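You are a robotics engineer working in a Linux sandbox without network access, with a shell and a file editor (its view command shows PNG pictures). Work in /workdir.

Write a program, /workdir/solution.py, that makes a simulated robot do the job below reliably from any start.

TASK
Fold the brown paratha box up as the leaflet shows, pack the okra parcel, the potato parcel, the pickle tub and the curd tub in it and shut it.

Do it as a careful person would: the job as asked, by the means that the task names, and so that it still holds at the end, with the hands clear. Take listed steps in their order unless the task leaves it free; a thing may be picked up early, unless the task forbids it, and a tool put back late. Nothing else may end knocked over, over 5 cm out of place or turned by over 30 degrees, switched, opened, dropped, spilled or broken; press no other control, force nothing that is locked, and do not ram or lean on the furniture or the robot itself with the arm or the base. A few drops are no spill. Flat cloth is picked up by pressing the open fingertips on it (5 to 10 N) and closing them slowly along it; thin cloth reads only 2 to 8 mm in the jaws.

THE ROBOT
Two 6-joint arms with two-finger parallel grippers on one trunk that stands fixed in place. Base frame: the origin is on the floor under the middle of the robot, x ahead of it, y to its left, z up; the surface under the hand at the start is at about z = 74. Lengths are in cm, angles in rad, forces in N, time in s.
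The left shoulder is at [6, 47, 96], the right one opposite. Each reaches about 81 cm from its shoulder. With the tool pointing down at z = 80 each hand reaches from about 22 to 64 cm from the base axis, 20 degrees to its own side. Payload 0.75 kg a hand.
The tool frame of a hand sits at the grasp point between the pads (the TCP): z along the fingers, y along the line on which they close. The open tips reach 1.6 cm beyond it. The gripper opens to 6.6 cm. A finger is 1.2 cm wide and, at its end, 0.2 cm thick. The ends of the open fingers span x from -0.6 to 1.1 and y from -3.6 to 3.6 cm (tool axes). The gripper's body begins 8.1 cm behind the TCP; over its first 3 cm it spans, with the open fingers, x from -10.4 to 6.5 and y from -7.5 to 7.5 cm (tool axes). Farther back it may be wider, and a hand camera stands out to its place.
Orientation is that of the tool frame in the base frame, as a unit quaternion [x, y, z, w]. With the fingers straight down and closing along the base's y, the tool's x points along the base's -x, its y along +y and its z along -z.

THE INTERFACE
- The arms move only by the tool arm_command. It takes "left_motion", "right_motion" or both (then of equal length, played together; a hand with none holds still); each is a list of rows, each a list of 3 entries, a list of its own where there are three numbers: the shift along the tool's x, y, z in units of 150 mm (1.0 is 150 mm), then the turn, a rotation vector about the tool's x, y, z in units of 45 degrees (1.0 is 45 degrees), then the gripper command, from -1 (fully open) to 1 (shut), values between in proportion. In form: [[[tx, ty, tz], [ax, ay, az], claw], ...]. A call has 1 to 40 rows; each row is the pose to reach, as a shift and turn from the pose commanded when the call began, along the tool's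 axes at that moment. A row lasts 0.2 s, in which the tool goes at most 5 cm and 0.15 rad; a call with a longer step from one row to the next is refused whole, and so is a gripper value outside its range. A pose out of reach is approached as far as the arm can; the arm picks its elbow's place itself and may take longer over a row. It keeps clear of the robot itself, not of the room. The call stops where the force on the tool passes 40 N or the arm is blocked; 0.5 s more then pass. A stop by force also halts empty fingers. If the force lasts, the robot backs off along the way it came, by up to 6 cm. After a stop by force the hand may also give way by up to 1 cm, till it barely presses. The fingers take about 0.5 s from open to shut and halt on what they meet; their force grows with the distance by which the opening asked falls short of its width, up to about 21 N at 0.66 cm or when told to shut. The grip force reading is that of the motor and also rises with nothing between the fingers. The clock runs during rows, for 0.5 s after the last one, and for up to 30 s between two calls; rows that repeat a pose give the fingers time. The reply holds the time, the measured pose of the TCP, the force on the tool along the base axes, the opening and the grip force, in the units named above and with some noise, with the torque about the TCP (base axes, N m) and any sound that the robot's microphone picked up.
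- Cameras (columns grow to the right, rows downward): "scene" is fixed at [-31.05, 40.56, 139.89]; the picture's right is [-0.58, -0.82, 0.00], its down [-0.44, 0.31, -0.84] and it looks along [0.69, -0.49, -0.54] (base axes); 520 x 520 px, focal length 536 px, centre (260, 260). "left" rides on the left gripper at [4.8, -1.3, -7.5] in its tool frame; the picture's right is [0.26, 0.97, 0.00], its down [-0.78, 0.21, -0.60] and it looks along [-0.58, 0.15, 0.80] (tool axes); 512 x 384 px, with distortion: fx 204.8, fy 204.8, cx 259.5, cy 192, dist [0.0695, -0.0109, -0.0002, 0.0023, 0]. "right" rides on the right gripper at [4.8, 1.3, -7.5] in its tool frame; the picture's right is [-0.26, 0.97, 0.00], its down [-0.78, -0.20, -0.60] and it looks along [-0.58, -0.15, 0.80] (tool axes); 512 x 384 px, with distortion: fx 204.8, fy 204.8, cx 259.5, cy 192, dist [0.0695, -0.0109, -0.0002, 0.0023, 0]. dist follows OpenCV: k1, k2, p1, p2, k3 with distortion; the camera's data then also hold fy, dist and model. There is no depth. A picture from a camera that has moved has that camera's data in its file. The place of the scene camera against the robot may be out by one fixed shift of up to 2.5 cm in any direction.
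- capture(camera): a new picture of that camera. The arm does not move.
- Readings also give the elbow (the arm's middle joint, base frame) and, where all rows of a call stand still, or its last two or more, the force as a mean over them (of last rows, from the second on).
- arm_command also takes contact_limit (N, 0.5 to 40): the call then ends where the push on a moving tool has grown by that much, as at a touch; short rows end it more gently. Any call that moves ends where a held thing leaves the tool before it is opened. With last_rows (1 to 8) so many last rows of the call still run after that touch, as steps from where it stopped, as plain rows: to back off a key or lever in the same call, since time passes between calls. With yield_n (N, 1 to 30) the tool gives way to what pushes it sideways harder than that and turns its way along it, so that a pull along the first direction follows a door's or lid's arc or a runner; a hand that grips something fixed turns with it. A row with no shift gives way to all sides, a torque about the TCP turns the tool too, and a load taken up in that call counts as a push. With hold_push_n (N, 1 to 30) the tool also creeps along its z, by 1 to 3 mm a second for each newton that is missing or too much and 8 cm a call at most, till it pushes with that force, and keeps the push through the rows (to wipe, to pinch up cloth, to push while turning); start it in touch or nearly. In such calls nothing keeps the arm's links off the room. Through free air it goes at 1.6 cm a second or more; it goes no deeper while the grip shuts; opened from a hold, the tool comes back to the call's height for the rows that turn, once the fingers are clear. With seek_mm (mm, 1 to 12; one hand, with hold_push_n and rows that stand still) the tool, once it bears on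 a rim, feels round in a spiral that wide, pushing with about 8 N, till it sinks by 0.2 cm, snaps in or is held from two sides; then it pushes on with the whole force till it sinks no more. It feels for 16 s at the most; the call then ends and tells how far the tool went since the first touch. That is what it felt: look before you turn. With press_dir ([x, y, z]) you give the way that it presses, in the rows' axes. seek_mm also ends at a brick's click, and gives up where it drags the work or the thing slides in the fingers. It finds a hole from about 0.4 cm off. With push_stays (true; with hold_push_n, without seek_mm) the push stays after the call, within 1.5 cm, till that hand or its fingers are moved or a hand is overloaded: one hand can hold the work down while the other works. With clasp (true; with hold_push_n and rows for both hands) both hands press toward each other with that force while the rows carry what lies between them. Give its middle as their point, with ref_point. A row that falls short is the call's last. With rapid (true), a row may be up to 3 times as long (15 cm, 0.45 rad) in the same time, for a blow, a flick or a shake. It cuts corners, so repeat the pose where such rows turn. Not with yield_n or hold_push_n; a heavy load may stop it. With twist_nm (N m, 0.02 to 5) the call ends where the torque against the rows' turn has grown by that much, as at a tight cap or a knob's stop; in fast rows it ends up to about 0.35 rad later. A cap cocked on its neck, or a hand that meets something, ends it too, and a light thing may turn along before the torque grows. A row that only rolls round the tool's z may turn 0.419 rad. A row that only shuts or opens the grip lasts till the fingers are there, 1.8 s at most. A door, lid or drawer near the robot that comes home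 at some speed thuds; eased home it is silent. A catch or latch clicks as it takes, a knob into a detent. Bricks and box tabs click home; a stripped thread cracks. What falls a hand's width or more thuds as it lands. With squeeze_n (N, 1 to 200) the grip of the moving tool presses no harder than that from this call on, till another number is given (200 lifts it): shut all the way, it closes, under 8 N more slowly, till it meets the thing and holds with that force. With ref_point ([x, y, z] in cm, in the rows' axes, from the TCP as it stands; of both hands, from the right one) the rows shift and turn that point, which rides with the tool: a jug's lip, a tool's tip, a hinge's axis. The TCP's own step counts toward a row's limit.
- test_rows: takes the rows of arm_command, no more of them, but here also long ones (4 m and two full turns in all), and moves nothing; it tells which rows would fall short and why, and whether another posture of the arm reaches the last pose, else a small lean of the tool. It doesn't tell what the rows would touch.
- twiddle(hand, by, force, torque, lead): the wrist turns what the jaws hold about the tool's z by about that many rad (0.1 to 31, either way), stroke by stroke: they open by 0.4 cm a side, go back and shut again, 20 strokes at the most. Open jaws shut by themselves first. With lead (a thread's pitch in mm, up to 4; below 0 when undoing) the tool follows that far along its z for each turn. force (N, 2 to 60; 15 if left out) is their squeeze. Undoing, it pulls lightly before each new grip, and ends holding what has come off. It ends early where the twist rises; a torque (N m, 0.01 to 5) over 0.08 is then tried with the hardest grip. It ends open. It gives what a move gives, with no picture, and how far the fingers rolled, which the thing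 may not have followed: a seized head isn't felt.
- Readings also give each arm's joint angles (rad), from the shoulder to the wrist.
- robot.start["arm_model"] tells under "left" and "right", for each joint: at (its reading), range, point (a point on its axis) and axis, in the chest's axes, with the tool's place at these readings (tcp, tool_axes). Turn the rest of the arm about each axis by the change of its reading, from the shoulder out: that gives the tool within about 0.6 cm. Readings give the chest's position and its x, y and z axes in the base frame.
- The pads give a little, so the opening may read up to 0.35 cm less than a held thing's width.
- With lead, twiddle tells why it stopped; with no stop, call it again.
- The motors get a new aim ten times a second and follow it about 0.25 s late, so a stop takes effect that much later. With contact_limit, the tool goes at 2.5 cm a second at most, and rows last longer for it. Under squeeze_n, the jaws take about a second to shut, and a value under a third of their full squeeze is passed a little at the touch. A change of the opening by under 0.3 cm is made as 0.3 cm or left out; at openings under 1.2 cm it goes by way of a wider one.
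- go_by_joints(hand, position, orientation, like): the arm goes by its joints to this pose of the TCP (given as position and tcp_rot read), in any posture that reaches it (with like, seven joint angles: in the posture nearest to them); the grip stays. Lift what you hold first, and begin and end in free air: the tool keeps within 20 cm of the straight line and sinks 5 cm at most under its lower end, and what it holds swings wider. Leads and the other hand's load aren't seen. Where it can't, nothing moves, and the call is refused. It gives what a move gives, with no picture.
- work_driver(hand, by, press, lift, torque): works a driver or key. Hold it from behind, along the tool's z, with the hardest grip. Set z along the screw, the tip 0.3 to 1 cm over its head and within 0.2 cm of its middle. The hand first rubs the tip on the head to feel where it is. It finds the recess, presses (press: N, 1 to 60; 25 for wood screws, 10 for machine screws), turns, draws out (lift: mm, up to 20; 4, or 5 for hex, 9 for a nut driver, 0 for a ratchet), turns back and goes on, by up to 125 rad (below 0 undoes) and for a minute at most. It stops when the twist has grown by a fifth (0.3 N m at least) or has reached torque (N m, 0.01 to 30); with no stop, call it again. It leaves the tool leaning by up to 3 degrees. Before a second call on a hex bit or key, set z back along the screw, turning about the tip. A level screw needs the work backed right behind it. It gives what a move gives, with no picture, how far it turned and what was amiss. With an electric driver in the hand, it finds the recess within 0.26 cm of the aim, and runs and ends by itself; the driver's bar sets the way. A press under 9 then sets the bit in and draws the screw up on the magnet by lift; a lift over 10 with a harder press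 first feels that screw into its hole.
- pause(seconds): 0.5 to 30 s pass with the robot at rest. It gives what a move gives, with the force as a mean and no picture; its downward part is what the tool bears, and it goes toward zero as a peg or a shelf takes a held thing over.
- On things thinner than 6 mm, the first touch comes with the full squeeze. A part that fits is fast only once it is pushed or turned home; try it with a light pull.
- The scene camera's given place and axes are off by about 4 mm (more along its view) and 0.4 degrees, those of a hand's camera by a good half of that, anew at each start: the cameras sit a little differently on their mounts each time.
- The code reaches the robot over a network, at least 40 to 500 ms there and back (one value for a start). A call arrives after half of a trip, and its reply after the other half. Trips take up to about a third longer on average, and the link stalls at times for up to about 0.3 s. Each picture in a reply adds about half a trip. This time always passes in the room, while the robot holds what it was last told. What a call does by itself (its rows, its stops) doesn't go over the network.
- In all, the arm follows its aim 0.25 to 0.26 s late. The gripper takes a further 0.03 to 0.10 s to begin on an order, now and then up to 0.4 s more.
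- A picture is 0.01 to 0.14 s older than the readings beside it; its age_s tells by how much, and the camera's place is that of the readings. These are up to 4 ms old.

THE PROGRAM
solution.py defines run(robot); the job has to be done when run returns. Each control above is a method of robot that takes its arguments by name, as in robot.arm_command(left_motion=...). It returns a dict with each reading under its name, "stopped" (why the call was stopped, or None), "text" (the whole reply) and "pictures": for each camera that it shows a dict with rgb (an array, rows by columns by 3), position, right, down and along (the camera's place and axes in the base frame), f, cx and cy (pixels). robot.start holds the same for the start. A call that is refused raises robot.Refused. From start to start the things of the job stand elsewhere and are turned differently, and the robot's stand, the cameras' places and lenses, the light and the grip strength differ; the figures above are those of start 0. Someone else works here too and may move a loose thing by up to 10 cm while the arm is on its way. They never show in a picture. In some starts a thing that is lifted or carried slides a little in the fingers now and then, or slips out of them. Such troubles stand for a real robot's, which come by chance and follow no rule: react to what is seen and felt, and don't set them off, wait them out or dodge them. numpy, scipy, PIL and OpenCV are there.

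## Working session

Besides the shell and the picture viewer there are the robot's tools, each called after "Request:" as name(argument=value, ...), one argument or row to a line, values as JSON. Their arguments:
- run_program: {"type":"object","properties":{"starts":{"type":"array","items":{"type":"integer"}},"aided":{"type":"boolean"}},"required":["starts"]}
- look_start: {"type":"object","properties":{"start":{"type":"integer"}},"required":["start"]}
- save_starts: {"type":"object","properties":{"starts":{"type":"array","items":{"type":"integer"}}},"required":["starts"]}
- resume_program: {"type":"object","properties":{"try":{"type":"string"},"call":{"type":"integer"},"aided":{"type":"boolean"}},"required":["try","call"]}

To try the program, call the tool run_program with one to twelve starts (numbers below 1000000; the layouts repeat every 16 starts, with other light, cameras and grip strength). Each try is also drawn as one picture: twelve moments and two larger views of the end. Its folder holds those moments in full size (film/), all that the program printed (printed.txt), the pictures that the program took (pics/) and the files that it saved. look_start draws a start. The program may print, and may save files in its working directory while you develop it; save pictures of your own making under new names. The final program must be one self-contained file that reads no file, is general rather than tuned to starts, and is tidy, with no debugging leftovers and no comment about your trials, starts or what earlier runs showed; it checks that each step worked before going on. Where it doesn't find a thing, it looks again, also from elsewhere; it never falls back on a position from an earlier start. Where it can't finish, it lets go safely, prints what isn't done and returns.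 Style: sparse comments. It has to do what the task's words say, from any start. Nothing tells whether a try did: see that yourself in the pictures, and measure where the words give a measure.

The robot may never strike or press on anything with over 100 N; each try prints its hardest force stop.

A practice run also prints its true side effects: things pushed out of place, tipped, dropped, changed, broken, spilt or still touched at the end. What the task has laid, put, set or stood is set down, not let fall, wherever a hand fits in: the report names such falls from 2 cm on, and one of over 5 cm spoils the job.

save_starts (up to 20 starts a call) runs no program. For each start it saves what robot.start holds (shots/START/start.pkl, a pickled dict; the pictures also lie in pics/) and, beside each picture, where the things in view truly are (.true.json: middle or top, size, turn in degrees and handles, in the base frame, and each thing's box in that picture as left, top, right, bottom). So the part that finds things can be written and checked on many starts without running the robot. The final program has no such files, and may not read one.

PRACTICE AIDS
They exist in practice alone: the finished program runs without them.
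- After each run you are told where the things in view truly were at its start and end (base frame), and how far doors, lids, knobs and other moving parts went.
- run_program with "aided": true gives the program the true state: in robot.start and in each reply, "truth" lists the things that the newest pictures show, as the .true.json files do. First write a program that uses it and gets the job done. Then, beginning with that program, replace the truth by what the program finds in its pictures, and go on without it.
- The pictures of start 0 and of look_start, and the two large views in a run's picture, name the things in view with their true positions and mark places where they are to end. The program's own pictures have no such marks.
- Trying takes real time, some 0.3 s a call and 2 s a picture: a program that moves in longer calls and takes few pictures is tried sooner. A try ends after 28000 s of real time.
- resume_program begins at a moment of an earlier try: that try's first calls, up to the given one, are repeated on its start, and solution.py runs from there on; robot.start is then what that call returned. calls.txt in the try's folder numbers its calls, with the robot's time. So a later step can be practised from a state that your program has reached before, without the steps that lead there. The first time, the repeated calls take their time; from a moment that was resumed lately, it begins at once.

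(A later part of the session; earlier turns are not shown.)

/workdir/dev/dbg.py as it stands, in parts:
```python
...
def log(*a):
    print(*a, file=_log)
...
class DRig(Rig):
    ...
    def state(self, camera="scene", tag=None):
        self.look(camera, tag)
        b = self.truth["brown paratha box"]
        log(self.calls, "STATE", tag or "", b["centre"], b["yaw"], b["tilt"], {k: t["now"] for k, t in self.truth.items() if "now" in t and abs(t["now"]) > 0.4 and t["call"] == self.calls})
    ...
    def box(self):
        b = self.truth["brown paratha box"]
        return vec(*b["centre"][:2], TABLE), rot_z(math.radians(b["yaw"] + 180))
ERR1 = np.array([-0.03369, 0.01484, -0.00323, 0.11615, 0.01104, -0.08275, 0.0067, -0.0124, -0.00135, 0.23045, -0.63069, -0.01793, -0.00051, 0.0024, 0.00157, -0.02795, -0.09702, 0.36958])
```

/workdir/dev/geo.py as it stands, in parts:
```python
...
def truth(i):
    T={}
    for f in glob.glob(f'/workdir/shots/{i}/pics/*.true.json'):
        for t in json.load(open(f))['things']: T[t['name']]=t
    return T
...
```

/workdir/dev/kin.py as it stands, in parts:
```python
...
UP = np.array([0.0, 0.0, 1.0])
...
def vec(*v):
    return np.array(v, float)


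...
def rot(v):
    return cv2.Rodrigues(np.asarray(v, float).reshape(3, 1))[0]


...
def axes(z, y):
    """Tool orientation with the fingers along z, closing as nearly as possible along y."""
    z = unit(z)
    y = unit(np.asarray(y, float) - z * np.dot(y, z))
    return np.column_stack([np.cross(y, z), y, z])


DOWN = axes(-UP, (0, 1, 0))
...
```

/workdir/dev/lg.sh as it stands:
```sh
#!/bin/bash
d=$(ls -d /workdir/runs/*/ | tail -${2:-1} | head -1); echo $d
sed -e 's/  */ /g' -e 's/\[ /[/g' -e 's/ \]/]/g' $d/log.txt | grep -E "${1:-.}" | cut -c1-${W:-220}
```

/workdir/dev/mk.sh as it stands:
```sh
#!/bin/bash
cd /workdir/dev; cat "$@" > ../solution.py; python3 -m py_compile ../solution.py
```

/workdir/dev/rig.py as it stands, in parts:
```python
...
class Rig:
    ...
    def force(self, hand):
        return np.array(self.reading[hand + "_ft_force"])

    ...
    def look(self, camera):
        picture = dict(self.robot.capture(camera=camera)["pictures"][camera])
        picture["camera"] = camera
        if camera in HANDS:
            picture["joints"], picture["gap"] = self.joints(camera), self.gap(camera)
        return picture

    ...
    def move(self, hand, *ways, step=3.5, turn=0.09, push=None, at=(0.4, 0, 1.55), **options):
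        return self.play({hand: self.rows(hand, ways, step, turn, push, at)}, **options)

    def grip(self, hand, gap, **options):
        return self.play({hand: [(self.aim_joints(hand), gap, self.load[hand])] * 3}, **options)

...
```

```bash
cd /workdir; sed -i 's/STIFFNESS = np.array(.*/STIFFNESS = np.array([7000.0, 30000.0, 20000.0, 12000.0, 16000.0, 3000.0])/' dev/kin.py
cat > dev/crease.py <<'E'


class Crease:
    """Hand poses at a crease through `point`; `out` points along the flat flap. One fingertip is inside, one outside."""

    def __init__(self, rig, hand, point, out, side):
        self.rig, self.hand, self.point, self.out, self.side = rig, hand, point, out, side

    def turn(self, lean):
        return rot(np.cross(self.out, UP) * math.radians(lean)) @ axes(-UP, -self.side * self.out)

    def offset(self, finger, gap):
        return vec(0.4, -finger * self.side * gap / 2, 1.55)

    def pose(self, finger, along, height, lean, gap, ask=None):
        """The inner (-1) or outer (1) fingertip, or their middle (0), at this place."""
        R = self.turn(lean)
        return self.point + along * self.out + height * UP - R @ self.offset(finger, gap), R, gap if ask is None else ask

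    def tip(self, finger):
        p, R = self.rig.pose(self.hand)
        d = p + R @ self.offset(finger, self.rig.gap(self.hand)) - self.point
        return d @ self.out, d[2]

    def lean(self):
        return math.degrees(math.asin(self.rig.pose(self.hand)[1][:, 2] @ self.out))
E
cat > dev/e10.py <<'E'
def run(robot):
    r = DRig(robot); h = "right"
    r.arms[h].error = ERR1
    r.move("left", ((25, 30, 105), DOWN))
    r.look("scene")
    c, B = r.box()
    n = B[:, 0]
    k = Crease(r, h, c + 9.6 * n - 4 * B[:, 1], n, 1)
    W = 5.19; g = 6.4
    def T():
        c1, B1 = r.box(); off = (k.point - (c1 + 9.6 * B1[:, 0] - 4 * B1[:, 1])) @ n
        log("T", r.calls, vec(*k.tip(-1)) + (off, 0), vec(*k.tip(1)) + (off, 0), "lean %.1f" % k.lean(), "gap", r.gap(h), r.reading[h + "_finger_force"], "flap", r.truth["left side"]["now"], c1[:2], r.force(h), "off %.2f" % off)
    r.move(h, k.pose(1, W + 0.6, 3, -6, g), k.pose(1, W + 0.6, 0.6, -6, g), squeeze_n=200)
    r.move(h, k.pose(1, W + 0.6, -0.1, -6, g), step=0.4)
    r.move(h, k.pose(1, W - 0.6, -0.1, -6, g), step=0.4); T()
    k.point = k.point + (k.tip(1)[0] - W - 0.05) * n
    r.move(h, k.pose(1, W, 0, -2.2, g), step=0.25, turn=0.04, push=-5 * UP)
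    r.move(h, k.pose(1, W, 0, -2.2, g), k.pose(1, W, 0, -2.2, g), push=-22 * UP, at=k.offset(-1, 2)); T()
    want = -24 * UP - 4 * n
    def stroke(leans, ask, sq):
        push = want - 3 * UP
        r.grip(h, ask, squeeze_n=11); T()
        for i, a in enumerate(leans):
            if i: push += 0.4 * (want + r.force(h))
            r.move(h, k.pose(-1, k.tip(-1)[0], 0.17, a, r.gap(h), ask), turn=0.05, squeeze_n=sq, push=push, at=k.offset(-1, r.gap(h))); T()
    def back(gap):
        d = k.tip(-1)[0]
        r.move(h, k.pose(-1, d, 0.17, k.lean(), min(6.6, r.gap(h) + 1.5)), k.pose(-1, d, 0.17, -0.5, min(6.6, r.gap(h) + 1.5)), push=-12 * UP, at=k.offset(-1, 6.5), squeeze_n=200); T()
        th = math.radians(r.truth["left side"]["now"])
        gap = min(6.6, -d + W * math.cos(th) + 0.3)
        r.move(h, k.pose(-1, d, 0.17, -0.5, gap), k.pose(-1, d, 0.17, -0.5, gap), push=-22 * UP, at=k.offset(-1, gap)); T()
        return gap
    stroke((0, 5, 10, 15, 19), g - 1.1, 14)
    g = back(6.6)
    stroke((2, 8, 14, 20, 26, 32, 39, 46), g - 1.6, 14)
    g = back(6.6)
    stroke((2, 8, 14, 20, 26, 32, 39, 46), 0.9, 14)
    r.state("scene")
    g = back(6.6)
    p, S = r.pose(h)
    r.move(h, (p + UP * 8, S))
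    r.state("scene")
    robot.pause(seconds=20)
    r.state(h)
E
dev/mk.sh kin.py rig.py crease.py dbg.py e10.py
```

```text
(no output)
```

Request:
run_program(
  starts=[1],
  aided=true,
)

```text
start 1: the program ran to its end; ended at 92 s after 42 calls; force stops 0; side effects: none; picture: runs/021_start1/film.png
truly, at the start (base frame, cm): brown paratha box middle [32.5, -30.1, 74.1], turned -174.0 degrees; okra parcel middle [46.1, 9.1, 75.6], turned 133.0 degrees; brown paratha box inside top [32.5, -30.2, 74.2], turned -174.0 degrees; potato parcel middle [41.4, 14.1, 75.6], turned 135.0 degrees; pickle tub middle [37.4, 0.5, 75.8], turned 134.0 degrees; curd tub middle [32.4, 5.7, 75.8], turned 134.0 degrees; brown paratha box left side middle [44.7, -28.9, 74.1], turned to 0.0 degrees (shut 90.0, open 0.0); brown paratha box front wall middle [31.2, -17.6, 74.1], turned to -0.0 degrees (shut 90.0, open 0.0); brown paratha box left front ear middle [43.3, -16.3, 74.1], turned to -0.0 degrees (shut 90.0, open 0.0); brown paratha box wall top middle [30.9, -14.8, 74.1], turned to -0.0 degrees (shut 90.0, open 0.0); brown paratha box inner wall middle [30.6, -12.0, 74.1], turned to -0.0 degrees (shut 90.0, open 0.0); brown paratha box back wall middle [33.8, -42.6, 74.1], turned to -0.0 degrees (shut 90.0, open 0.0); brown paratha box right side middle [20.4, -31.4, 74.1], turned to 0.0 degrees (shut 90.0, open 0.0); brown paratha box left back ear middle [45.9, -41.3, 74.1], turned to 0.0 degrees (shut 90.0, open 0.0); order tray middle [40.3, 8.3, 74.6], turned 134.0 degrees; leaflet middle [65.2, -33.4, 87.3], turned -88.0 degrees
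truly, at the end (base frame, cm): brown paratha box middle [31.4, -30.3, 74.1], turned -174.0 degrees; okra parcel middle [46.1, 9.1, 75.6], turned 133.0 degrees; brown paratha box inside top [31.4, -30.4, 74.2], turned -174.0 degrees; potato parcel middle [41.4, 14.1, 75.6], turned 135.0 degrees; pickle tub middle [37.4, 0.5, 75.8], turned 134.0 degrees; curd tub middle [32.4, 5.7, 75.8], turned 134.0 degrees; brown paratha box left side middle [43.0, -29.1, 75.6], turned to 35.3 degrees (shut 90.0, open 0.0); brown paratha box left back ear middle [44.3, -41.6, 75.6], turned to 0.1 degrees (shut 90.0, open 0.0); brown paratha box left front ear middle [41.7, -16.5, 75.6], turned to -0.1 degrees (shut 90.0, open 0.0); brown paratha box back wall middle [32.7, -42.8, 74.1], turned to 0.0 degrees (shut 90.0, open 0.0); leaflet middle [65.2, -33.4, 87.3], turned -88.0 degrees; brown paratha box front wall middle [30.1, -17.8, 74.1], turned to 0.1 degrees (shut 90.0, open 0.0); brown paratha box left lid wing middle [45.2, -54.2, 74.1], turned to 0.4 degrees (shut 90.0, open 0.0); brown paratha box wall top middle [29.8, -15.0, 74.1], turned to -0.1 degrees (shut 90.0, open 0.0); brown paratha box inner wall middle [29.5, -12.2, 74.1], turned to -0.1 degrees (shut 90.0, open 0.0); brown paratha box lid middle [33.9, -55.0, 74.1], turned to -0.0 degrees (shut 90.0, open 0.0)
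truly, parts that move: brown paratha box left side turns from 90 (shut) to 0 (open) degrees: 0 at the start, 0 to 72.2 on the way, 35.3 at the end; brown paratha box front wall turns from 90 (shut) to 0 (open) degrees: -0 at the start, -0 to 0.2 on the way, 0.1 at the end; brown paratha box left front ear turns from 90 (shut) to 0 (open) degrees: -0 at the start, -0.1 to -0 on the way, -0.1 at the end; brown paratha box wall top turns from 90 (shut) to 0 (open) degrees: -0 at the start, -0.1 to -0 on the way, -0.1 at the end; brown paratha box inner wall turns from 90 (shut) to 0 (open) degrees: -0 at the start, -0.1 to -0 on the way, -0.1 at the end; brown paratha box back wall turns from 90 (shut) to 0 (open) degrees: -0 at the start, -0 to 0.3 on the way, 0 at the end; brown paratha box right side turns from 90 (shut) to 0 (open) degrees: 0 at the start, 0 to 0.2 on the way, 0.2 at the end; brown paratha box left back ear turns from 90 (shut) to 0 (open) degrees: 0 at the start, 0 to 0.1 on the way, 0.1 at the end
```

```bash
cd /workdir; dev/lg.sh '^T|==|STATE|stopped'
```

```text
/workdir/runs/021_start1/
T 5 [-1.05 0.56] [5.26 -0.] lean -5.1 gap 6.34 0.9 flap -0.0 [32.3 -30.2] [7.5 2.6 1.2] off 0.21
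T 7 [-1.04 0.16] [5.26 -0.04] lean -1.8 gap 6.3 0.0 flap 0.0 [32.3 -30.2] [1.3 0.2 21.7] off 0.02
T 8 [-0.94 0.15] [5.23 -0.04] lean -1.8 gap 6.18 8.9 flap 0.1 [32.3 -30.2] [4.4 0.7 25.8] off 0.02
T 9 [-0.97 0.16] [5.17 0.19] lean 0.3 gap 6.14 12.2 flap 2.5 [32.3 -30.2] [8.8 1.3 24.6] off 0.02
T 10 [-0.98 0.17] [5.13 0.71] lean 5.1 gap 6.14 12.1 flap 8.3 [32.3 -30.2] [6.9 1.2 20.] off 0.02
T 11 [-0.98 0.16] [5.03 1.24] lean 10.2 gap 6.11 12.1 flap 14.4 [32.3 -30.2] [8.1 2.2 20.8] off 0.02
T 12 [-0.98 0.2] [4.86 1.78] lean 15.2 gap 6.05 12.6 flap 20.5 [32.3 -30.2] [6. 0.3 21.3] off 0.02
T 13 [-1. 0.2] [4.69 2.18] lean 19.2 gap 6.02 11.2 flap 25.3 [32.3 -30.2] [5.4 1.5 21.] off 0.02
T 14 [-0.94 0.16] [5.56 0.07] lean -0.8 gap 6.5 0.1 flap 6.0 [32.2 -30.2] [-1.2 -0.6 13.7] off 0.12
T 15 [-0.93 0.13] [5.53 0.05] lean -0.7 gap 6.46 0.1 flap 6.0 [32.2 -30.2] [7. 2.5 25.7] off 0.12
T 16 [-0.93 0.14] [5.18 0.02] lean -1.1 gap 6.11 8.9 flap 6.0 [32.2 -30.2] [4.1 1.1 26.5] off 0.12
T 17 [-0.94 0.17] [5.14 0.43] lean 2.5 gap 6.08 12.9 flap 10.2 [32.2 -30.2] [10.6 3.3 20.] off 0.12
T 18 [-0.96 0.15] [5.03 1.05] lean 8.5 gap 6.05 12.9 flap 17.6 [32.2 -30.2] [6.6 0.6 22.5] off 0.12
T 19 [-0.98 0.19] [4.85 1.68] lean 14.4 gap 6.02 12.8 flap 24.8 [32.2 -30.2] [5.8 2.3 23.2] off 0.12
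T 20 [-0.16 0.26] [4.7 2.06] lean 20.4 gap 5.18 7.5 flap 29.1 [31.7 -30.2] [6.2 0.8 12.3] off 0.62
T 21 [-0.09 0.19] [4.54 2.44] lean 25.9 gap 5.15 7.0 flap 34.6 [31.6 -30.2] [2.7 0.2 25.5] off 0.72
T 22 [-0.17 0.21] [4.17 2.93] lean 32.1 gap 5.12 5.6 flap 41.0 [31.6 -30.2] [8.5 2.5 18.2] off 0.72
T 23 [-0.06 0.22] [3.78 3.36] lean 39.3 gap 4.96 8.4 flap 47.2 [31.6 -30.3] [6.9 1.3 26.8] off 0.73
T 24 [0.08 0.21] [3.5 3.77] lean 46.1 gap 4.93 4.1 flap 53.7 [31.5 -30.3] [4.2 0.7 27.3] off 0.83
T 25 [0.14 0.14] [6.48 0.04] lean -0.9 gap 6.34 0.2 flap 22.6 [31.5 -30.3] [0.2 -0.4 14.5] off 0.83
T 26 [0.12 0.14] [5.82 0.08] lean -0.7 gap 5.7 0.0 flap 22.4 [31.6 -30.3] [4.9 1.9 26.1] off 0.73
T 27 [0.17 0.14] [4.68 0.03] lean -1.4 gap 4.51 9.6 flap 22.5 [31.6 -30.3] [-1.8 -0.2 32.1] off 0.73
T 28 [0.14 0.18] [4.58 0.33] lean 2.0 gap 4.45 11.8 flap 26.2 [31.6 -30.3] [9.1 3.5 20.5] off 0.73
T 29 [0.11 0.16] [4.52 0.8] lean 8.3 gap 4.45 11.1 flap 32.5 [31.6 -30.3] [8.6 2.3 20.6] off 0.73
T 30 [0.1 0.2] [4.42 1.28] lean 14.0 gap 4.45 12.6 flap 38.4 [31.6 -30.3] [5.8 1.6 21.9] off 0.73
T 31 [0.08 0.19] [4.23 1.73] lean 20.3 gap 4.42 12.5 flap 44.9 [31.6 -30.3] [4. 0.7 21.5] off 0.73
T 32 [0.04 0.21] [4.02 2.14] lean 26.0 gap 4.42 12.1 flap 50.8 [31.6 -30.3] [6.1 0.4 18.7] off 0.73
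T 33 [0.07 0.28] [3.77 2.58] lean 31.9 gap 4.35 11.5 flap 57.4 [31.5 -30.3] [6.6 1.1 18.2] off 0.83
T 34 [0.06 0.24] [3.41 2.98] lean 39.3 gap 4.32 10.9 flap 64.8 [31.5 -30.3] [4.3 1.1 28.9] off 0.83
T 35 [0.03 0.26] [3. 3.36] lean 46.3 gap 4.29 12.0 flap 72.2 [31.5 -30.3] [3.2 -1.1 28.7] off 0.83
36 STATE [31.5, -30.3, 74.1] -174.0 0 {'left side': 72.2}
T 37 [0.05 0.16] [5.68 0.08] lean -0.8 gap 5.63 0.0 flap 35.3 [31.5 -30.3] [0. -0.6 11.4] off 0.83
T 38 [0.02 0.13] [5.24 0.06] lean -0.8 gap 5.22 0.1 flap 35.3 [31.6 -30.3] [5.2 1.5 29.2] off 0.73
40 STATE [31.4, -30.3, 74.1] -174.0 0 {'left side': 35.3}
41 STATE [31.4, -30.3, 74.1] -174.0 0 {'left side': 35.3}
```

```bash
cd /workdir; python3 - <<'E'
s=open('dev/e10.py').read()
a=s.index("    stroke((0, 5, 10")
s=s[:a]+'''    stroke((0, 8, 19), g - 1.1, 13)
    g = back(6.6)
    stroke((2, 14, 26, 36, 46), g - 1.6, 13)
    def swing(leans, ask, sq):
        for a in leans:
            r.move(h, k.pose(-1, k.tip(-1)[0], 0.17, a, r.gap(h), ask), turn=0.06, squeeze_n=sq, push=-22 * UP - 1 * n, at=k.offset(-1, r.gap(h))); T()
    for i in range(2):
        swing((46, 30, 15, 0, 0), 0, 200)
        if r.gap(h) < 1: break
        swing((15, 30, 45), 0, 200)
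        if r.gap(h) < 1: break
    r.state("scene")
    k.point = k.point + (k.tip(-1)[0] + 0.1) * n
    def held(a):
        R = k.turn(a)
        return k.point + 0.1 * UP - R[:, 2] * 0.3 - R @ k.offset(0, 0), R, 0
    for a in (k.lean(), 30, 48):
        r.move(h, held(a), push=-3 * UP); T()
    r.state("scene")
    r.move(h, held(0)); T()
    r.move(h, (*held(0)[:2], 3.0)); T()
    p, S = r.pose(h)
    r.move(h, (p + UP * 8, S, 3))
    r.state("scene")
E
open('dev/e10.py','w').write(s)
E
dev/mk.sh kin.py rig.py crease.py dbg.py e10.py
```

```text
  File "<stdin>", line 3
    s=s[:a]+'''    stroke((0, 8, 19), g - 1.1, 13)
            ^
SyntaxError: unterminated triple-quoted string literal (detected at line 26)
bash: syntax error near unexpected token `'dev/e10.py','w''
bash: `open('dev/e10.py','w').write(s)'
```

```bash
cd /workdir; python3 - <<'EOF'
s=open('dev/e10.py').read()
a=s.index("    stroke((0, 5, 10")
s=s[:a]+'''    stroke((0, 8, 19), g - 1.1, 13)
    g = back(6.6)
    stroke((2, 14, 26, 36, 46), g - 1.6, 13)
    def swing(leans, ask, sq):
        for a in leans:
            r.move(h, k.pose(-1, k.tip(-1)[0], 0.17, a, r.gap(h), ask), turn=0.06, squeeze_n=sq, push=-22 * UP - 1 * n, at=k.offset(-1, r.gap(h))); T()
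    for i in range(2):
        swing((46, 30, 15, 0, 0), 0, 200)
        if r.gap(h) < 1: break
        swing((15, 30, 45), 0, 200)
        if r.gap(h) < 1: break
    r.state("scene")
    k.point = k.point + (k.tip(-1)[0] + 0.1) * n
    def held(a):
        R = k.turn(a)
        return k.point + 0.1 * UP - R[:, 2] * 0.3 - R @ k.offset(0, 0), R, 0
    for a in (k.lean(), 30, 48):
        r.move(h, held(a), push=-3 * UP); T()
    r.state("scene")
    r.move(h, held(0)); T()
    r.move(h, (*held(0)[:2], 3.0)); T()
    p, S = r.pose(h)
    r.move(h, (p + UP * 8, S, 3))
    r.state("scene")
'''
open('dev/e10.py','w').write(s)
EOF
dev/mk.sh kin.py rig.py crease.py dbg.py e10.py
```

```text
(no output)
```

Request:
run_program(
  starts=[1],
  aided=true,
)

```text
start 1: the program ran to its end; ended at 62 s after 36 calls; force stops 0; side effects: none; picture: runs/022_start1/film.png
truly, at the start (base frame, cm): brown paratha box middle [32.5, -30.1, 74.1], turned -174.0 degrees; okra parcel middle [46.1, 9.1, 75.6], turned 133.0 degrees; brown paratha box inside top [32.5, -30.2, 74.2], turned -174.0 degrees; potato parcel middle [41.4, 14.1, 75.6], turned 135.0 degrees; pickle tub middle [37.4, 0.5, 75.8], turned 134.0 degrees; curd tub middle [32.4, 5.7, 75.8], turned 134.0 degrees; brown paratha box left side middle [44.7, -28.9, 74.1], turned to 0.0 degrees (shut 90.0, open 0.0); brown paratha box front wall middle [31.2, -17.6, 74.1], turned to -0.0 degrees (shut 90.0, open 0.0); brown paratha box left front ear middle [43.3, -16.3, 74.1], turned to -0.0 degrees (shut 90.0, open 0.0); brown paratha box wall top middle [30.9, -14.8, 74.1], turned to -0.0 degrees (shut 90.0, open 0.0); brown paratha box inner wall middle [30.6, -12.0, 74.1], turned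 to -0.0 degrees (shut 90.0, open 0.0); brown paratha box back wall middle [33.8, -42.6, 74.1], turned to -0.0 degrees (shut 90.0, open 0.0); brown paratha box right side middle [20.4, -31.4, 74.1], turned to 0.0 degrees (shut 90.0, open 0.0); brown paratha box left back ear middle [45.9, -41.3, 74.1], turned to 0.0 degrees (shut 90.0, open 0.0); order tray middle [40.3, 8.3, 74.6], turned 134.0 degrees; leaflet middle [65.2, -33.4, 87.3], turned -88.0 degrees
truly, at the end (base frame, cm): brown paratha box middle [30.6, -30.7, 74.1], turned -174.0 degrees; okra parcel middle [46.1, 9.1, 75.6], turned 133.0 degrees; brown paratha box inside top [30.6, -30.8, 74.2], turned -174.0 degrees; potato parcel middle [41.4, 14.1, 75.6], turned 135.0 degrees; pickle tub middle [37.4, 0.5, 75.8], turned 134.0 degrees; curd tub middle [32.4, 5.7, 75.8], turned 134.0 degrees; brown paratha box left side middle [42.7, -29.4, 74.6], turned to 10.6 degrees (shut 90.0, open 0.0); brown paratha box left back ear middle [43.9, -41.9, 74.6], turned to 1.2 degrees (shut 90.0, open 0.0); brown paratha box left front ear middle [41.3, -16.9, 74.6], turned to 0.1 degrees (shut 90.0, open 0.0); brown paratha box back wall middle [31.9, -43.2, 74.1], turned to 0.0 degrees (shut 90.0, open 0.0); leaflet middle [65.2, -33.4, 87.3], turned -88.0 degrees; brown paratha box front wall middle [29.2, -18.2, 74.1], turned to 0.1 degrees (shut 90.0, open 0.0); brown paratha box left lid wing middle [44.5, -54.5, 74.1], turned to 1.3 degrees (shut 90.0, open 0.0); brown paratha box wall top middle [28.9, -15.4, 74.1], turned to -0.0 degrees (shut 90.0, open 0.0); brown paratha box inner wall middle [28.6, -12.6, 74.1], turned to -0.1 degrees (shut 90.0, open 0.0); brown paratha box lid middle [33.2,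 -55.4, 74.1], turned to -0.0 degrees (shut 90.0, open 0.0)
truly, parts that move: brown paratha box left side turns from 90 (shut) to 0 (open) degrees: 0 at the start, 0 to 56.6 on the way, 10.6 at the end; brown paratha box front wall turns from 90 (shut) to 0 (open) degrees: -0 at the start, -0 to 0.8 on the way, 0.1 at the end; brown paratha box left front ear turns from 90 (shut) to 0 (open) degrees: -0 at the start, -0 to 0.1 on the way, 0.1 at the end; brown paratha box wall top turns from 90 (shut) to 0 (open) degrees: -0 at the start, -0 to -0 on the way, -0 at the end; brown paratha box inner wall turns from 90 (shut) to 0 (open) degrees: -0 at the start, -0.1 to -0 on the way, -0.1 at the end; brown paratha box back wall turns from 90 (shut) to 0 (open) degrees: -0 at the start, -0 to 0.7 on the way, 0 at the end; brown paratha box right side turns from 90 (shut) to 0 (open) degrees: 0 at the start, 0 to 0.1 on the way, 0.1 at the end; brown paratha box left back ear turns from 90 (shut) to 0 (open) degrees: 0 at the start, 0 to 1.5 on the way, 1.2 at the end
```

```bash
cd /workdir; dev/lg.sh '^T|==|STATE|stopped'
```

```text
/workdir/runs/022_start1/
T 5 [-1.04 0.56] [5.27 -0.01] lean -5.1 gap 6.34 0.8 flap -0.0 [32.3 -30.2] [7.4 2.5 1.3] off 0.21
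T 7 [-1.06 0.16] [5.23 -0.03] lean -1.8 gap 6.3 0.0 flap 0.0 [32.3 -30.2] [0.8 0. 26.1] off 0.03
T 8 [-0.98 0.15] [5.22 -0.04] lean -1.7 gap 6.21 9.2 flap 0.1 [32.3 -30.2] [2.6 0.3 26.1] off 0.03
T 9 [-0.99 0.15] [5.19 0.17] lean 0.2 gap 6.18 12.3 flap 2.2 [32.3 -30.2] [9.5 1.8 24.3] off 0.03
T 10 [-1.01 0.2] [5.07 1.07] lean 8.2 gap 6.14 10.9 flap 12.1 [32.3 -30.2] [7.9 1.7 18.4] off 0.03
T 11 [-1. 0.19] [4.68 2.17] lean 19.2 gap 6.02 10.3 flap 25.3 [32.3 -30.2] [6.9 0.4 19.7] off 0.03
T 12 [-0.69 0.17] [5.81 0.09] lean -0.7 gap 6.5 0.0 flap 6.4 [32. -30.2] [0.1 -0.3 12.4] off 0.33
T 13 [-0.69 0.14] [5.77 0.03] lean -0.9 gap 6.46 0.2 flap 6.4 [32. -30.2] [7.5 2.6 25.] off 0.33
T 14 [-0.65 0.13] [5.2 0.02] lean -1.1 gap 5.86 9.3 flap 6.7 [32. -30.2] [4.6 2.1 27.1] off 0.33
T 15 [-0.71 0.17] [5.11 0.4] lean 2.3 gap 5.82 11.7 flap 10.9 [32. -30.2] [10.9 2. 17.9] off 0.33
T 16 [-0.73 0.19] [4.85 1.63] lean 14.5 gap 5.76 12.8 flap 25.1 [32. -30.2] [8.4 2.3 22.1] off 0.33
T 17 [-0.07 0.24] [4.45 2.43] lean 25.9 gap 5.02 4.8 flap 33.8 [31.4 -30.4] [5.1 1.2 15.3] off 0.88
T 18 [-0.04 0.22] [4. 3.15] lean 36.1 gap 4.99 3.5 flap 44.3 [31.3 -30.4] [5.8 1.4 26.1] off 0.98
T 19 [-0.06 0.25] [3.39 3.81] lean 45.8 gap 4.96 5.0 flap 54.3 [31.3 -30.4] [4.1 1.3 25.6] off 0.98
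T 20 [0.71 1.19] [3.24 3.9] lean 47.0 gap 3.71 33.0 flap 56.6 [31.2 -30.4] [-0.3 0. 23.6] off 1.08
T 21 [1.09 1.] [4.19 2.86] lean 31.0 gap 3.62 33.2 flap 40.6 [31.2 -30.4] [-2.5 -3. 29.2] off 1.08
T 22 [1.38 0.77] [4.83 1.73] lean 15.6 gap 3.58 32.4 flap 25.1 [31.2 -30.4] [0. -1.1 28.1] off 1.08
T 23 [2.01 0.59] [5.05 0.61] lean 0.3 gap 3.04 31.7 flap 11.8 [31.2 -30.4] [6. 0.4 22.1] off 1.08
T 24 [2.09 0.51] [5.07 0.48] lean -0.4 gap 2.98 33.0 flap 10.9 [31.2 -30.4] [-0.2 -1. 26.5] off 1.08
25 t48.6 r 5 at [43.45 -32.49 75.67] err [-0.83 -0.01 -0.38] [-0.3 0.9 -0.2] F [-3.1 -0.8 6.5] gap 0.0 21.6 stopped in row 5 (right hand): the held thing left the tool; the commanded pose is now the measured one | [31.5,
T 25 [2.44 0.17] [2.44 0.17] lean 14.0 gap 0.0 21.6 flap 3.0 [31.5 -30.4] [-3.1 -0.8 6.5] off 0.85
T 26 [2.39 0.16] [2.39 0.16] lean 29.9 gap 0.0 21.4 flap 1.8 [31.4 -30.4] [4.6 1.3 16.3] off 0.95
T 27 [2.34 0.15] [2.34 0.15] lean 45.2 gap 0.0 21.4 flap 1.6 [31.4 -30.4] [6.8 2.3 18.7] off 0.95
28 STATE [31.4, -30.4, 74.4] -174.0 2 {'left side': 1.6, 'front wall': 0.5, 'left back ear': 1.4, 'left lid wing': 1.3}
T 29 [2.31 0.32] [2.31 0.32] lean 45.2 gap 0.0 21.6 flap 2.1 [31.4 -30.4] [-0.6 -0.8 -2.9] off 2.44
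T 30 [2.33 0.25] [2.33 0.25] lean 29.7 gap 0.0 21.3 flap 2.0 [31.3 -30.5] [0.4 0.7 -0.8] off 2.55
T 31 [2.2 0.25] [2.2 0.25] lean 47.7 gap 0.0 21.8 flap 1.5 [31.4 -30.6] [1. 0.9 3.9] off 2.47
32 STATE [31.4, -30.6, 74.1] -174.0 0 {'left side': 1.5, 'left back ear': 1.3, 'left lid wing': 1.3}
T 33 [2.26 0.21] [2.26 0.21] lean 26.9 gap 0.0 21.6 flap 1.1 [31.6 -30.5] [0.3 -0.6 0.8] off 2.26
T 34 [1.95 0.75] [4.99 0.75] lean -0.1 gap 3.04 0.5 flap 6.1 [30.6 -30.7] [-4. -3. 1.9] off 3.27
36 STATE [30.6, -30.7, 74.1] -174.0 0 {'left side': 10.6, 'left back ear': 1.2, 'left lid wing': 1.3}
```

```bash
cd /workdir; python3 - <<'EOF'
s=open('dev/e10.py').read()
a=s.index("    stroke((2, 14, 26"); b=s.index('    r.state("scene")\n    k.point')
s=s[:a]+'''    stroke((2, 14, 26, 36, 46), g - 2.0, 13)
    g = back(6.6)
    stroke((2, 14, 26, 36, 46), g - 2.0, 13)
    g = back(6.6)
    for i in range(12):
        gap = r.gap(h)
        r.move(h, k.pose(-1, k.tip(-1)[0], 0.17, 2, max(gap - 0.6, 0.2), max(gap - 1.3, 0)), k.pose(-1, k.tip(-1)[0], 0.17, 2, max(gap - 0.6, 0.2), max(gap - 1.3, 0)), squeeze_n=200, push=-20 * UP, at=k.offset(-1, gap)); T()
        if r.gap(h) < 0.6: break
'''+s[b:]
s+='''    c, B = r.box()
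    k.point = c + 9.6 * B[:, 0] - 4 * B[:, 1]
'''
open('dev/e10.py','w').write(s)
EOF
dev/mk.sh kin.py rig.py crease.py dbg.py e10.py
```

```text
(no output)
```

Request:
run_program(
  starts=[1],
  aided=true,
)

```text
start 1: the program ran to its end; ended at 85 s after 50 calls; force stops 0; side effects: none; picture: runs/023_start1/film.png
truly, at the start (base frame, cm): brown paratha box middle [32.5, -30.1, 74.1], turned -174.0 degrees; okra parcel middle [46.1, 9.1, 75.6], turned 133.0 degrees; brown paratha box inside top [32.5, -30.2, 74.2], turned -174.0 degrees; potato parcel middle [41.4, 14.1, 75.6], turned 135.0 degrees; pickle tub middle [37.4, 0.5, 75.8], turned 134.0 degrees; curd tub middle [32.4, 5.7, 75.8], turned 134.0 degrees; brown paratha box left side middle [44.7, -28.9, 74.1], turned to 0.0 degrees (shut 90.0, open 0.0); brown paratha box front wall middle [31.2, -17.6, 74.1], turned to -0.0 degrees (shut 90.0, open 0.0); brown paratha box left front ear middle [43.3, -16.3, 74.1], turned to -0.0 degrees (shut 90.0, open 0.0); brown paratha box wall top middle [30.9, -14.8, 74.1], turned to -0.0 degrees (shut 90.0, open 0.0); brown paratha box inner wall middle [30.6, -12.0, 74.1], turned to -0.0 degrees (shut 90.0, open 0.0); brown paratha box back wall middle [33.8, -42.6, 74.1], turned to -0.0 degrees (shut 90.0, open 0.0); brown paratha box right side middle [20.4, -31.4, 74.1], turned to 0.0 degrees (shut 90.0, open 0.0); brown paratha box left back ear middle [45.9, -41.3, 74.1], turned to 0.0 degrees (shut 90.0, open 0.0); order tray middle [40.3, 8.3, 74.6], turned 134.0 degrees; leaflet middle [65.2, -33.4, 87.3], turned -88.0 degrees
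truly, at the end (base frame, cm): brown paratha box middle [29.9, -31.0, 74.1], turned -173.0 degrees; okra parcel middle [46.1, 9.1, 75.6], turned 133.0 degrees; brown paratha box inside top [29.9, -31.1, 74.2], turned -173.0 degrees; potato parcel middle [41.4, 14.1, 75.6], turned 135.0 degrees; pickle tub middle [37.4, 0.5, 75.8], turned 134.0 degrees; curd tub middle [32.4, 5.7, 75.8], turned 134.0 degrees; brown paratha box left side middle [40.8, -29.6, 76.3], turned to 57.1 degrees (shut 90.0, open 0.0); brown paratha box left back ear middle [42.4, -42.0, 76.3], turned to 0.1 degrees (shut 90.0, open 0.0); brown paratha box back wall middle [31.5, -43.5, 74.1], turned to -0.1 degrees (shut 90.0, open 0.0); brown paratha box left front ear middle [39.2, -17.1, 76.3], turned to -0.1 degrees (shut 90.0, open 0.0); brown paratha box front wall middle [28.3, -18.5, 74.1], turned to 0.1 degrees (shut 90.0, open 0.0); brown paratha box wall top middle [27.9, -15.7, 74.1], turned to -0.0 degrees (shut 90.0, open 0.0); leaflet middle [65.2, -33.4, 87.3], turned -88.0 degrees; brown paratha box left lid wing middle [44.3, -54.5, 74.1], turned to 0.3 degrees (shut 90.0, open 0.0); brown paratha box right side middle [17.8, -32.6, 74.1], turned to 0.2 degrees (shut 90.0, open 0.0); brown paratha box inner wall middle [27.6, -13.0, 74.1], turned to -0.0 degrees (shut 90.0, open 0.0)
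truly, parts that move: brown paratha box left side turns from 90 (shut) to 0 (open) degrees: 0 at the start, 0 to 108.1 on the way, 57.1 at the end; brown paratha box front wall turns from 90 (shut) to 0 (open) degrees: -0 at the start, -0 to 0.4 on the way, 0.1 at the end; brown paratha box left front ear turns from 90 (shut) to 0 (open) degrees: -0 at the start, -0.1 to -0 on the way, -0.1 at the end; brown paratha box wall top turns from 90 (shut) to 0 (open) degrees: -0 at the start, -0.1 to -0 on the way, -0 at the end; brown paratha box inner wall turns from 90 (shut) to 0 (open) degrees: -0 at the start, -0.1 to -0 on the way, -0 at the end; brown paratha box back wall turns from 90 (shut) to 0 (open) degrees: -0 at the start, -0.1 to 0.3 on the way, -0.1 at the end; brown paratha box right side turns from 90 (shut) to 0 (open) degrees: 0 at the start, 0 to 0.2 on the way, 0.2 at the end; brown paratha box left back ear turns from 90 (shut) to 0 (open) degrees: 0 at the start, 0 to 0.1 on the way, 0.1 at the end
```

```bash
cd /workdir; dev/lg.sh '^T|==|STATE|stopped' | tail -n +8
```

```text
T 12 [-0.98 0.16] [5.48 0.04] lean -1.1 gap 6.46 0.0 flap 6.5 [32.1 -30.2] [-1.6 -2. 13.3] off 0.17
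T 13 [-0.99 0.14] [5.44 0.03] lean -1.0 gap 6.43 0.0 flap 6.5 [32.1 -30.2] [6.7 2.5 24.4] off 0.17
T 14 [-0.99 0.17] [5.19 0.04] lean -1.3 gap 6.18 9.7 flap 6.5 [32.1 -30.2] [2.7 1.4 24.3] off 0.17
T 15 [-1.04 0.17] [5.09 0.42] lean 2.3 gap 6.14 12.7 flap 10.9 [32.1 -30.2] [9.9 2.7 19.1] off 0.17
T 16 [-1.05 0.19] [4.82 1.68] lean 14.3 gap 6.05 11.4 flap 25.5 [32.1 -30.2] [6.6 0.9 23.] off 0.17
T 17 [-0.58 0.27] [4.34 2.66] lean 25.8 gap 5.47 7.6 flap 37.4 [31.8 -30.2] [8. 2.3 12.] off 0.47
T 18 [0.13 0.25] [4.05 3.07] lean 35.8 gap 4.83 12.2 flap 43.5 [31.1 -30.4] [2.5 -0.7 27.1] off 1.19
T 19 [0.08 0.28] [3.43 3.75] lean 46.0 gap 4.83 11.6 flap 53.6 [31.1 -30.4] [3.6 2.3 30.1] off 1.19
T 20 [0.12 0.18] [6.3 0.08] lean -0.9 gap 6.18 0.1 flap 19.8 [31.1 -30.4] [-0.4 0.1 11.7] off 1.19
T 21 [0.12 0.15] [6.26 0.05] lean -0.9 gap 6.14 0.0 flap 19.8 [31.1 -30.4] [7.9 3.4 24.2] off 1.19
T 22 [0.16 0.14] [4.79 -0.03] lean -2.1 gap 4.64 9.0 flap 17.9 [31.1 -30.4] [-2.7 0.2 32.9] off 1.19
T 23 [0.12 0.15] [4.73 0.33] lean 2.2 gap 4.61 12.5 flap 22.3 [31.1 -30.4] [8.3 2.8 23.4] off 1.19
T 24 [0.09 0.19] [4.53 1.32] lean 14.3 gap 4.58 12.1 flap 34.5 [31.1 -30.4] [7.7 2.8 20.7] off 1.19
T 25 [0.09 0.22] [4.18 2.2] lean 25.9 gap 4.54 13.7 flap 46.6 [31. -30.4] [7.9 0.4 15.8] off 1.29
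T 26 [0.09 0.24] [3.73 2.9] lean 36.0 gap 4.51 11.1 flap 57.1 [30.9 -30.4] [2. -0.2 26.7] off 1.38
T 27 [0.05 0.26] [3.17 3.48] lean 45.8 gap 4.48 10.2 flap 67.1 [30.9 -30.4] [5.1 1.2 26.6] off 1.38
T 28 [0.03 0.18] [5.85 0.08] lean -1.0 gap 5.82 0.1 flap 30.8 [30.9 -30.4] [-0.9 0.9 11.2] off 1.38
T 29 [-0.04 0.16] [6.01 0.05] lean -1.1 gap 6.05 0.1 flap 30.8 [30.9 -30.4] [6.2 3.1 20.8] off 1.38
T 30 [0.01 0.15] [4.77 0.31] lean 2.0 gap 4.77 0.6 flap 30.8 [30.9 -30.4] [0.8 0.4 16.3] off 1.38
T 31 [0.36 0.35] [4.25 0.55] lean 3.0 gap 3.9 16.3 flap 34.1 [31. -30.4] [7.4 2.1 14.3] off 1.29
T 32 [0.63 0.64] [3.99 0.82] lean 3.1 gap 3.36 23.6 flap 38.4 [31. -30.4] [2.5 -0.2 21.1] off 1.29
T 33 [0.75 0.69] [3.95 0.87] lean 3.2 gap 3.2 33.3 flap 39.5 [31. -30.4] [2.6 1.9 27.] off 1.29
T 34 [0.76 0.71] [3.93 0.88] lean 3.1 gap 3.17 33.2 flap 39.6 [31. -30.4] [0. -0.6 26.2] off 1.29
T 35 [0.78 0.73] [3.91 0.9] lean 3.2 gap 3.14 32.9 flap 39.9 [31. -30.4] [-1. -1.2 26.7] off 1.29
T 36 [0.78 0.73] [3.92 0.9] lean 3.1 gap 3.14 32.6 flap 39.9 [31. -30.4] [-0.8 0. 27.2] off 1.29
T 37 [0.77 0.73] [3.91 0.9] lean 3.1 gap 3.14 33.4 flap 39.9 [31. -30.4] [-0.8 -0.2 26.2] off 1.29
T 38 [0.77 0.73] [3.91 0.9] lean 3.1 gap 3.14 32.9 flap 40.0 [31. -30.4] [1. -0.1 26.6] off 1.29
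T 39 [0.77 0.73] [3.91 0.9] lean 3.1 gap 3.14 32.5 flap 40.0 [31. -30.4] [0.6 0.3 26.] off 1.29
T 40 [0.77 0.73] [3.91 0.9] lean 3.1 gap 3.14 33.4 flap 40.0 [31. -30.4] [1.5 -0.9 27.4] off 1.29
T 41 [0.77 0.74] [3.91 0.91] lean 3.1 gap 3.14 32.8 flap 40.1 [31. -30.4] [1.5 -0.6 26.9] off 1.29
42 STATE [31.0, -30.4, 74.1] -174.0 0 {'left side': 40.1}
T 43 [0.03 1.29] [0.32 1.31] lean 4.1 gap 0.29 8.7 flap 86.8 [31.9 -30.3] [-3.6 -1. 12.3] off -0.03
T 44 [-0.25 0.59] [-0.01 0.69] lean 22.6 gap 0.26 6.4 flap 106.2 [32. -30.3] [0.5 1.1 5.2] off -0.13
T 45 [-0.27 0.55] [-0.03 0.66] lean 24.4 gap 0.26 6.2 flap 108.1 [32. -30.3] [1.3 1.1 3.6] off -0.13
46 STATE [32.0, -30.3, 74.1] -174.0 0 {'left side': 108.1}
T 47 [-0.04 0.47] [0.15 0.47] lean 0.2 gap 0.19 4.2 flap 89.6 [31.7 -30.5] [-0.1 1.3 6.2] off 0.12
T 48 [-1.5 0.19] [1.47 0.15] lean -0.8 gap 2.98 0.0 flap 68.7 [31.5 -30.7] [-2. -1.2 2.6] off 0.34
50 STATE [29.9, -31.0, 74.1] -173.0 0 {'left side': 57.1}
```

```bash
cd /workdir; ls; ls dev runs
```

```text
__pycache__
dev
pics
runs
shots
solution.py
start0
v
dev:
base0.py
bundle.py
cal1.pkl
cal1.py
cal2.pkl
cal2.py
cal3.py
crease.py
dbg.py
e1.py
e10.py
e2.py
e3.py
e4.py
e5.py
e6.py
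e7.py
e8.py
e9.py
fing.py
geo.py
kin.py
lg.sh
mk.sh
mont.py
rig.py
t1.py
t2.py
t3.py

runs:
002_start4
003_start1
004_start1
005_start1
006_start1
007_start1
008_start1
009_start1
010_start1
011_start1
012_start1
013_start1
014_start1
015_start1
016_start1
017_start1
018_start1
019_start1
019_start4
020_start1
021_start1
022_start1
023_start1
```

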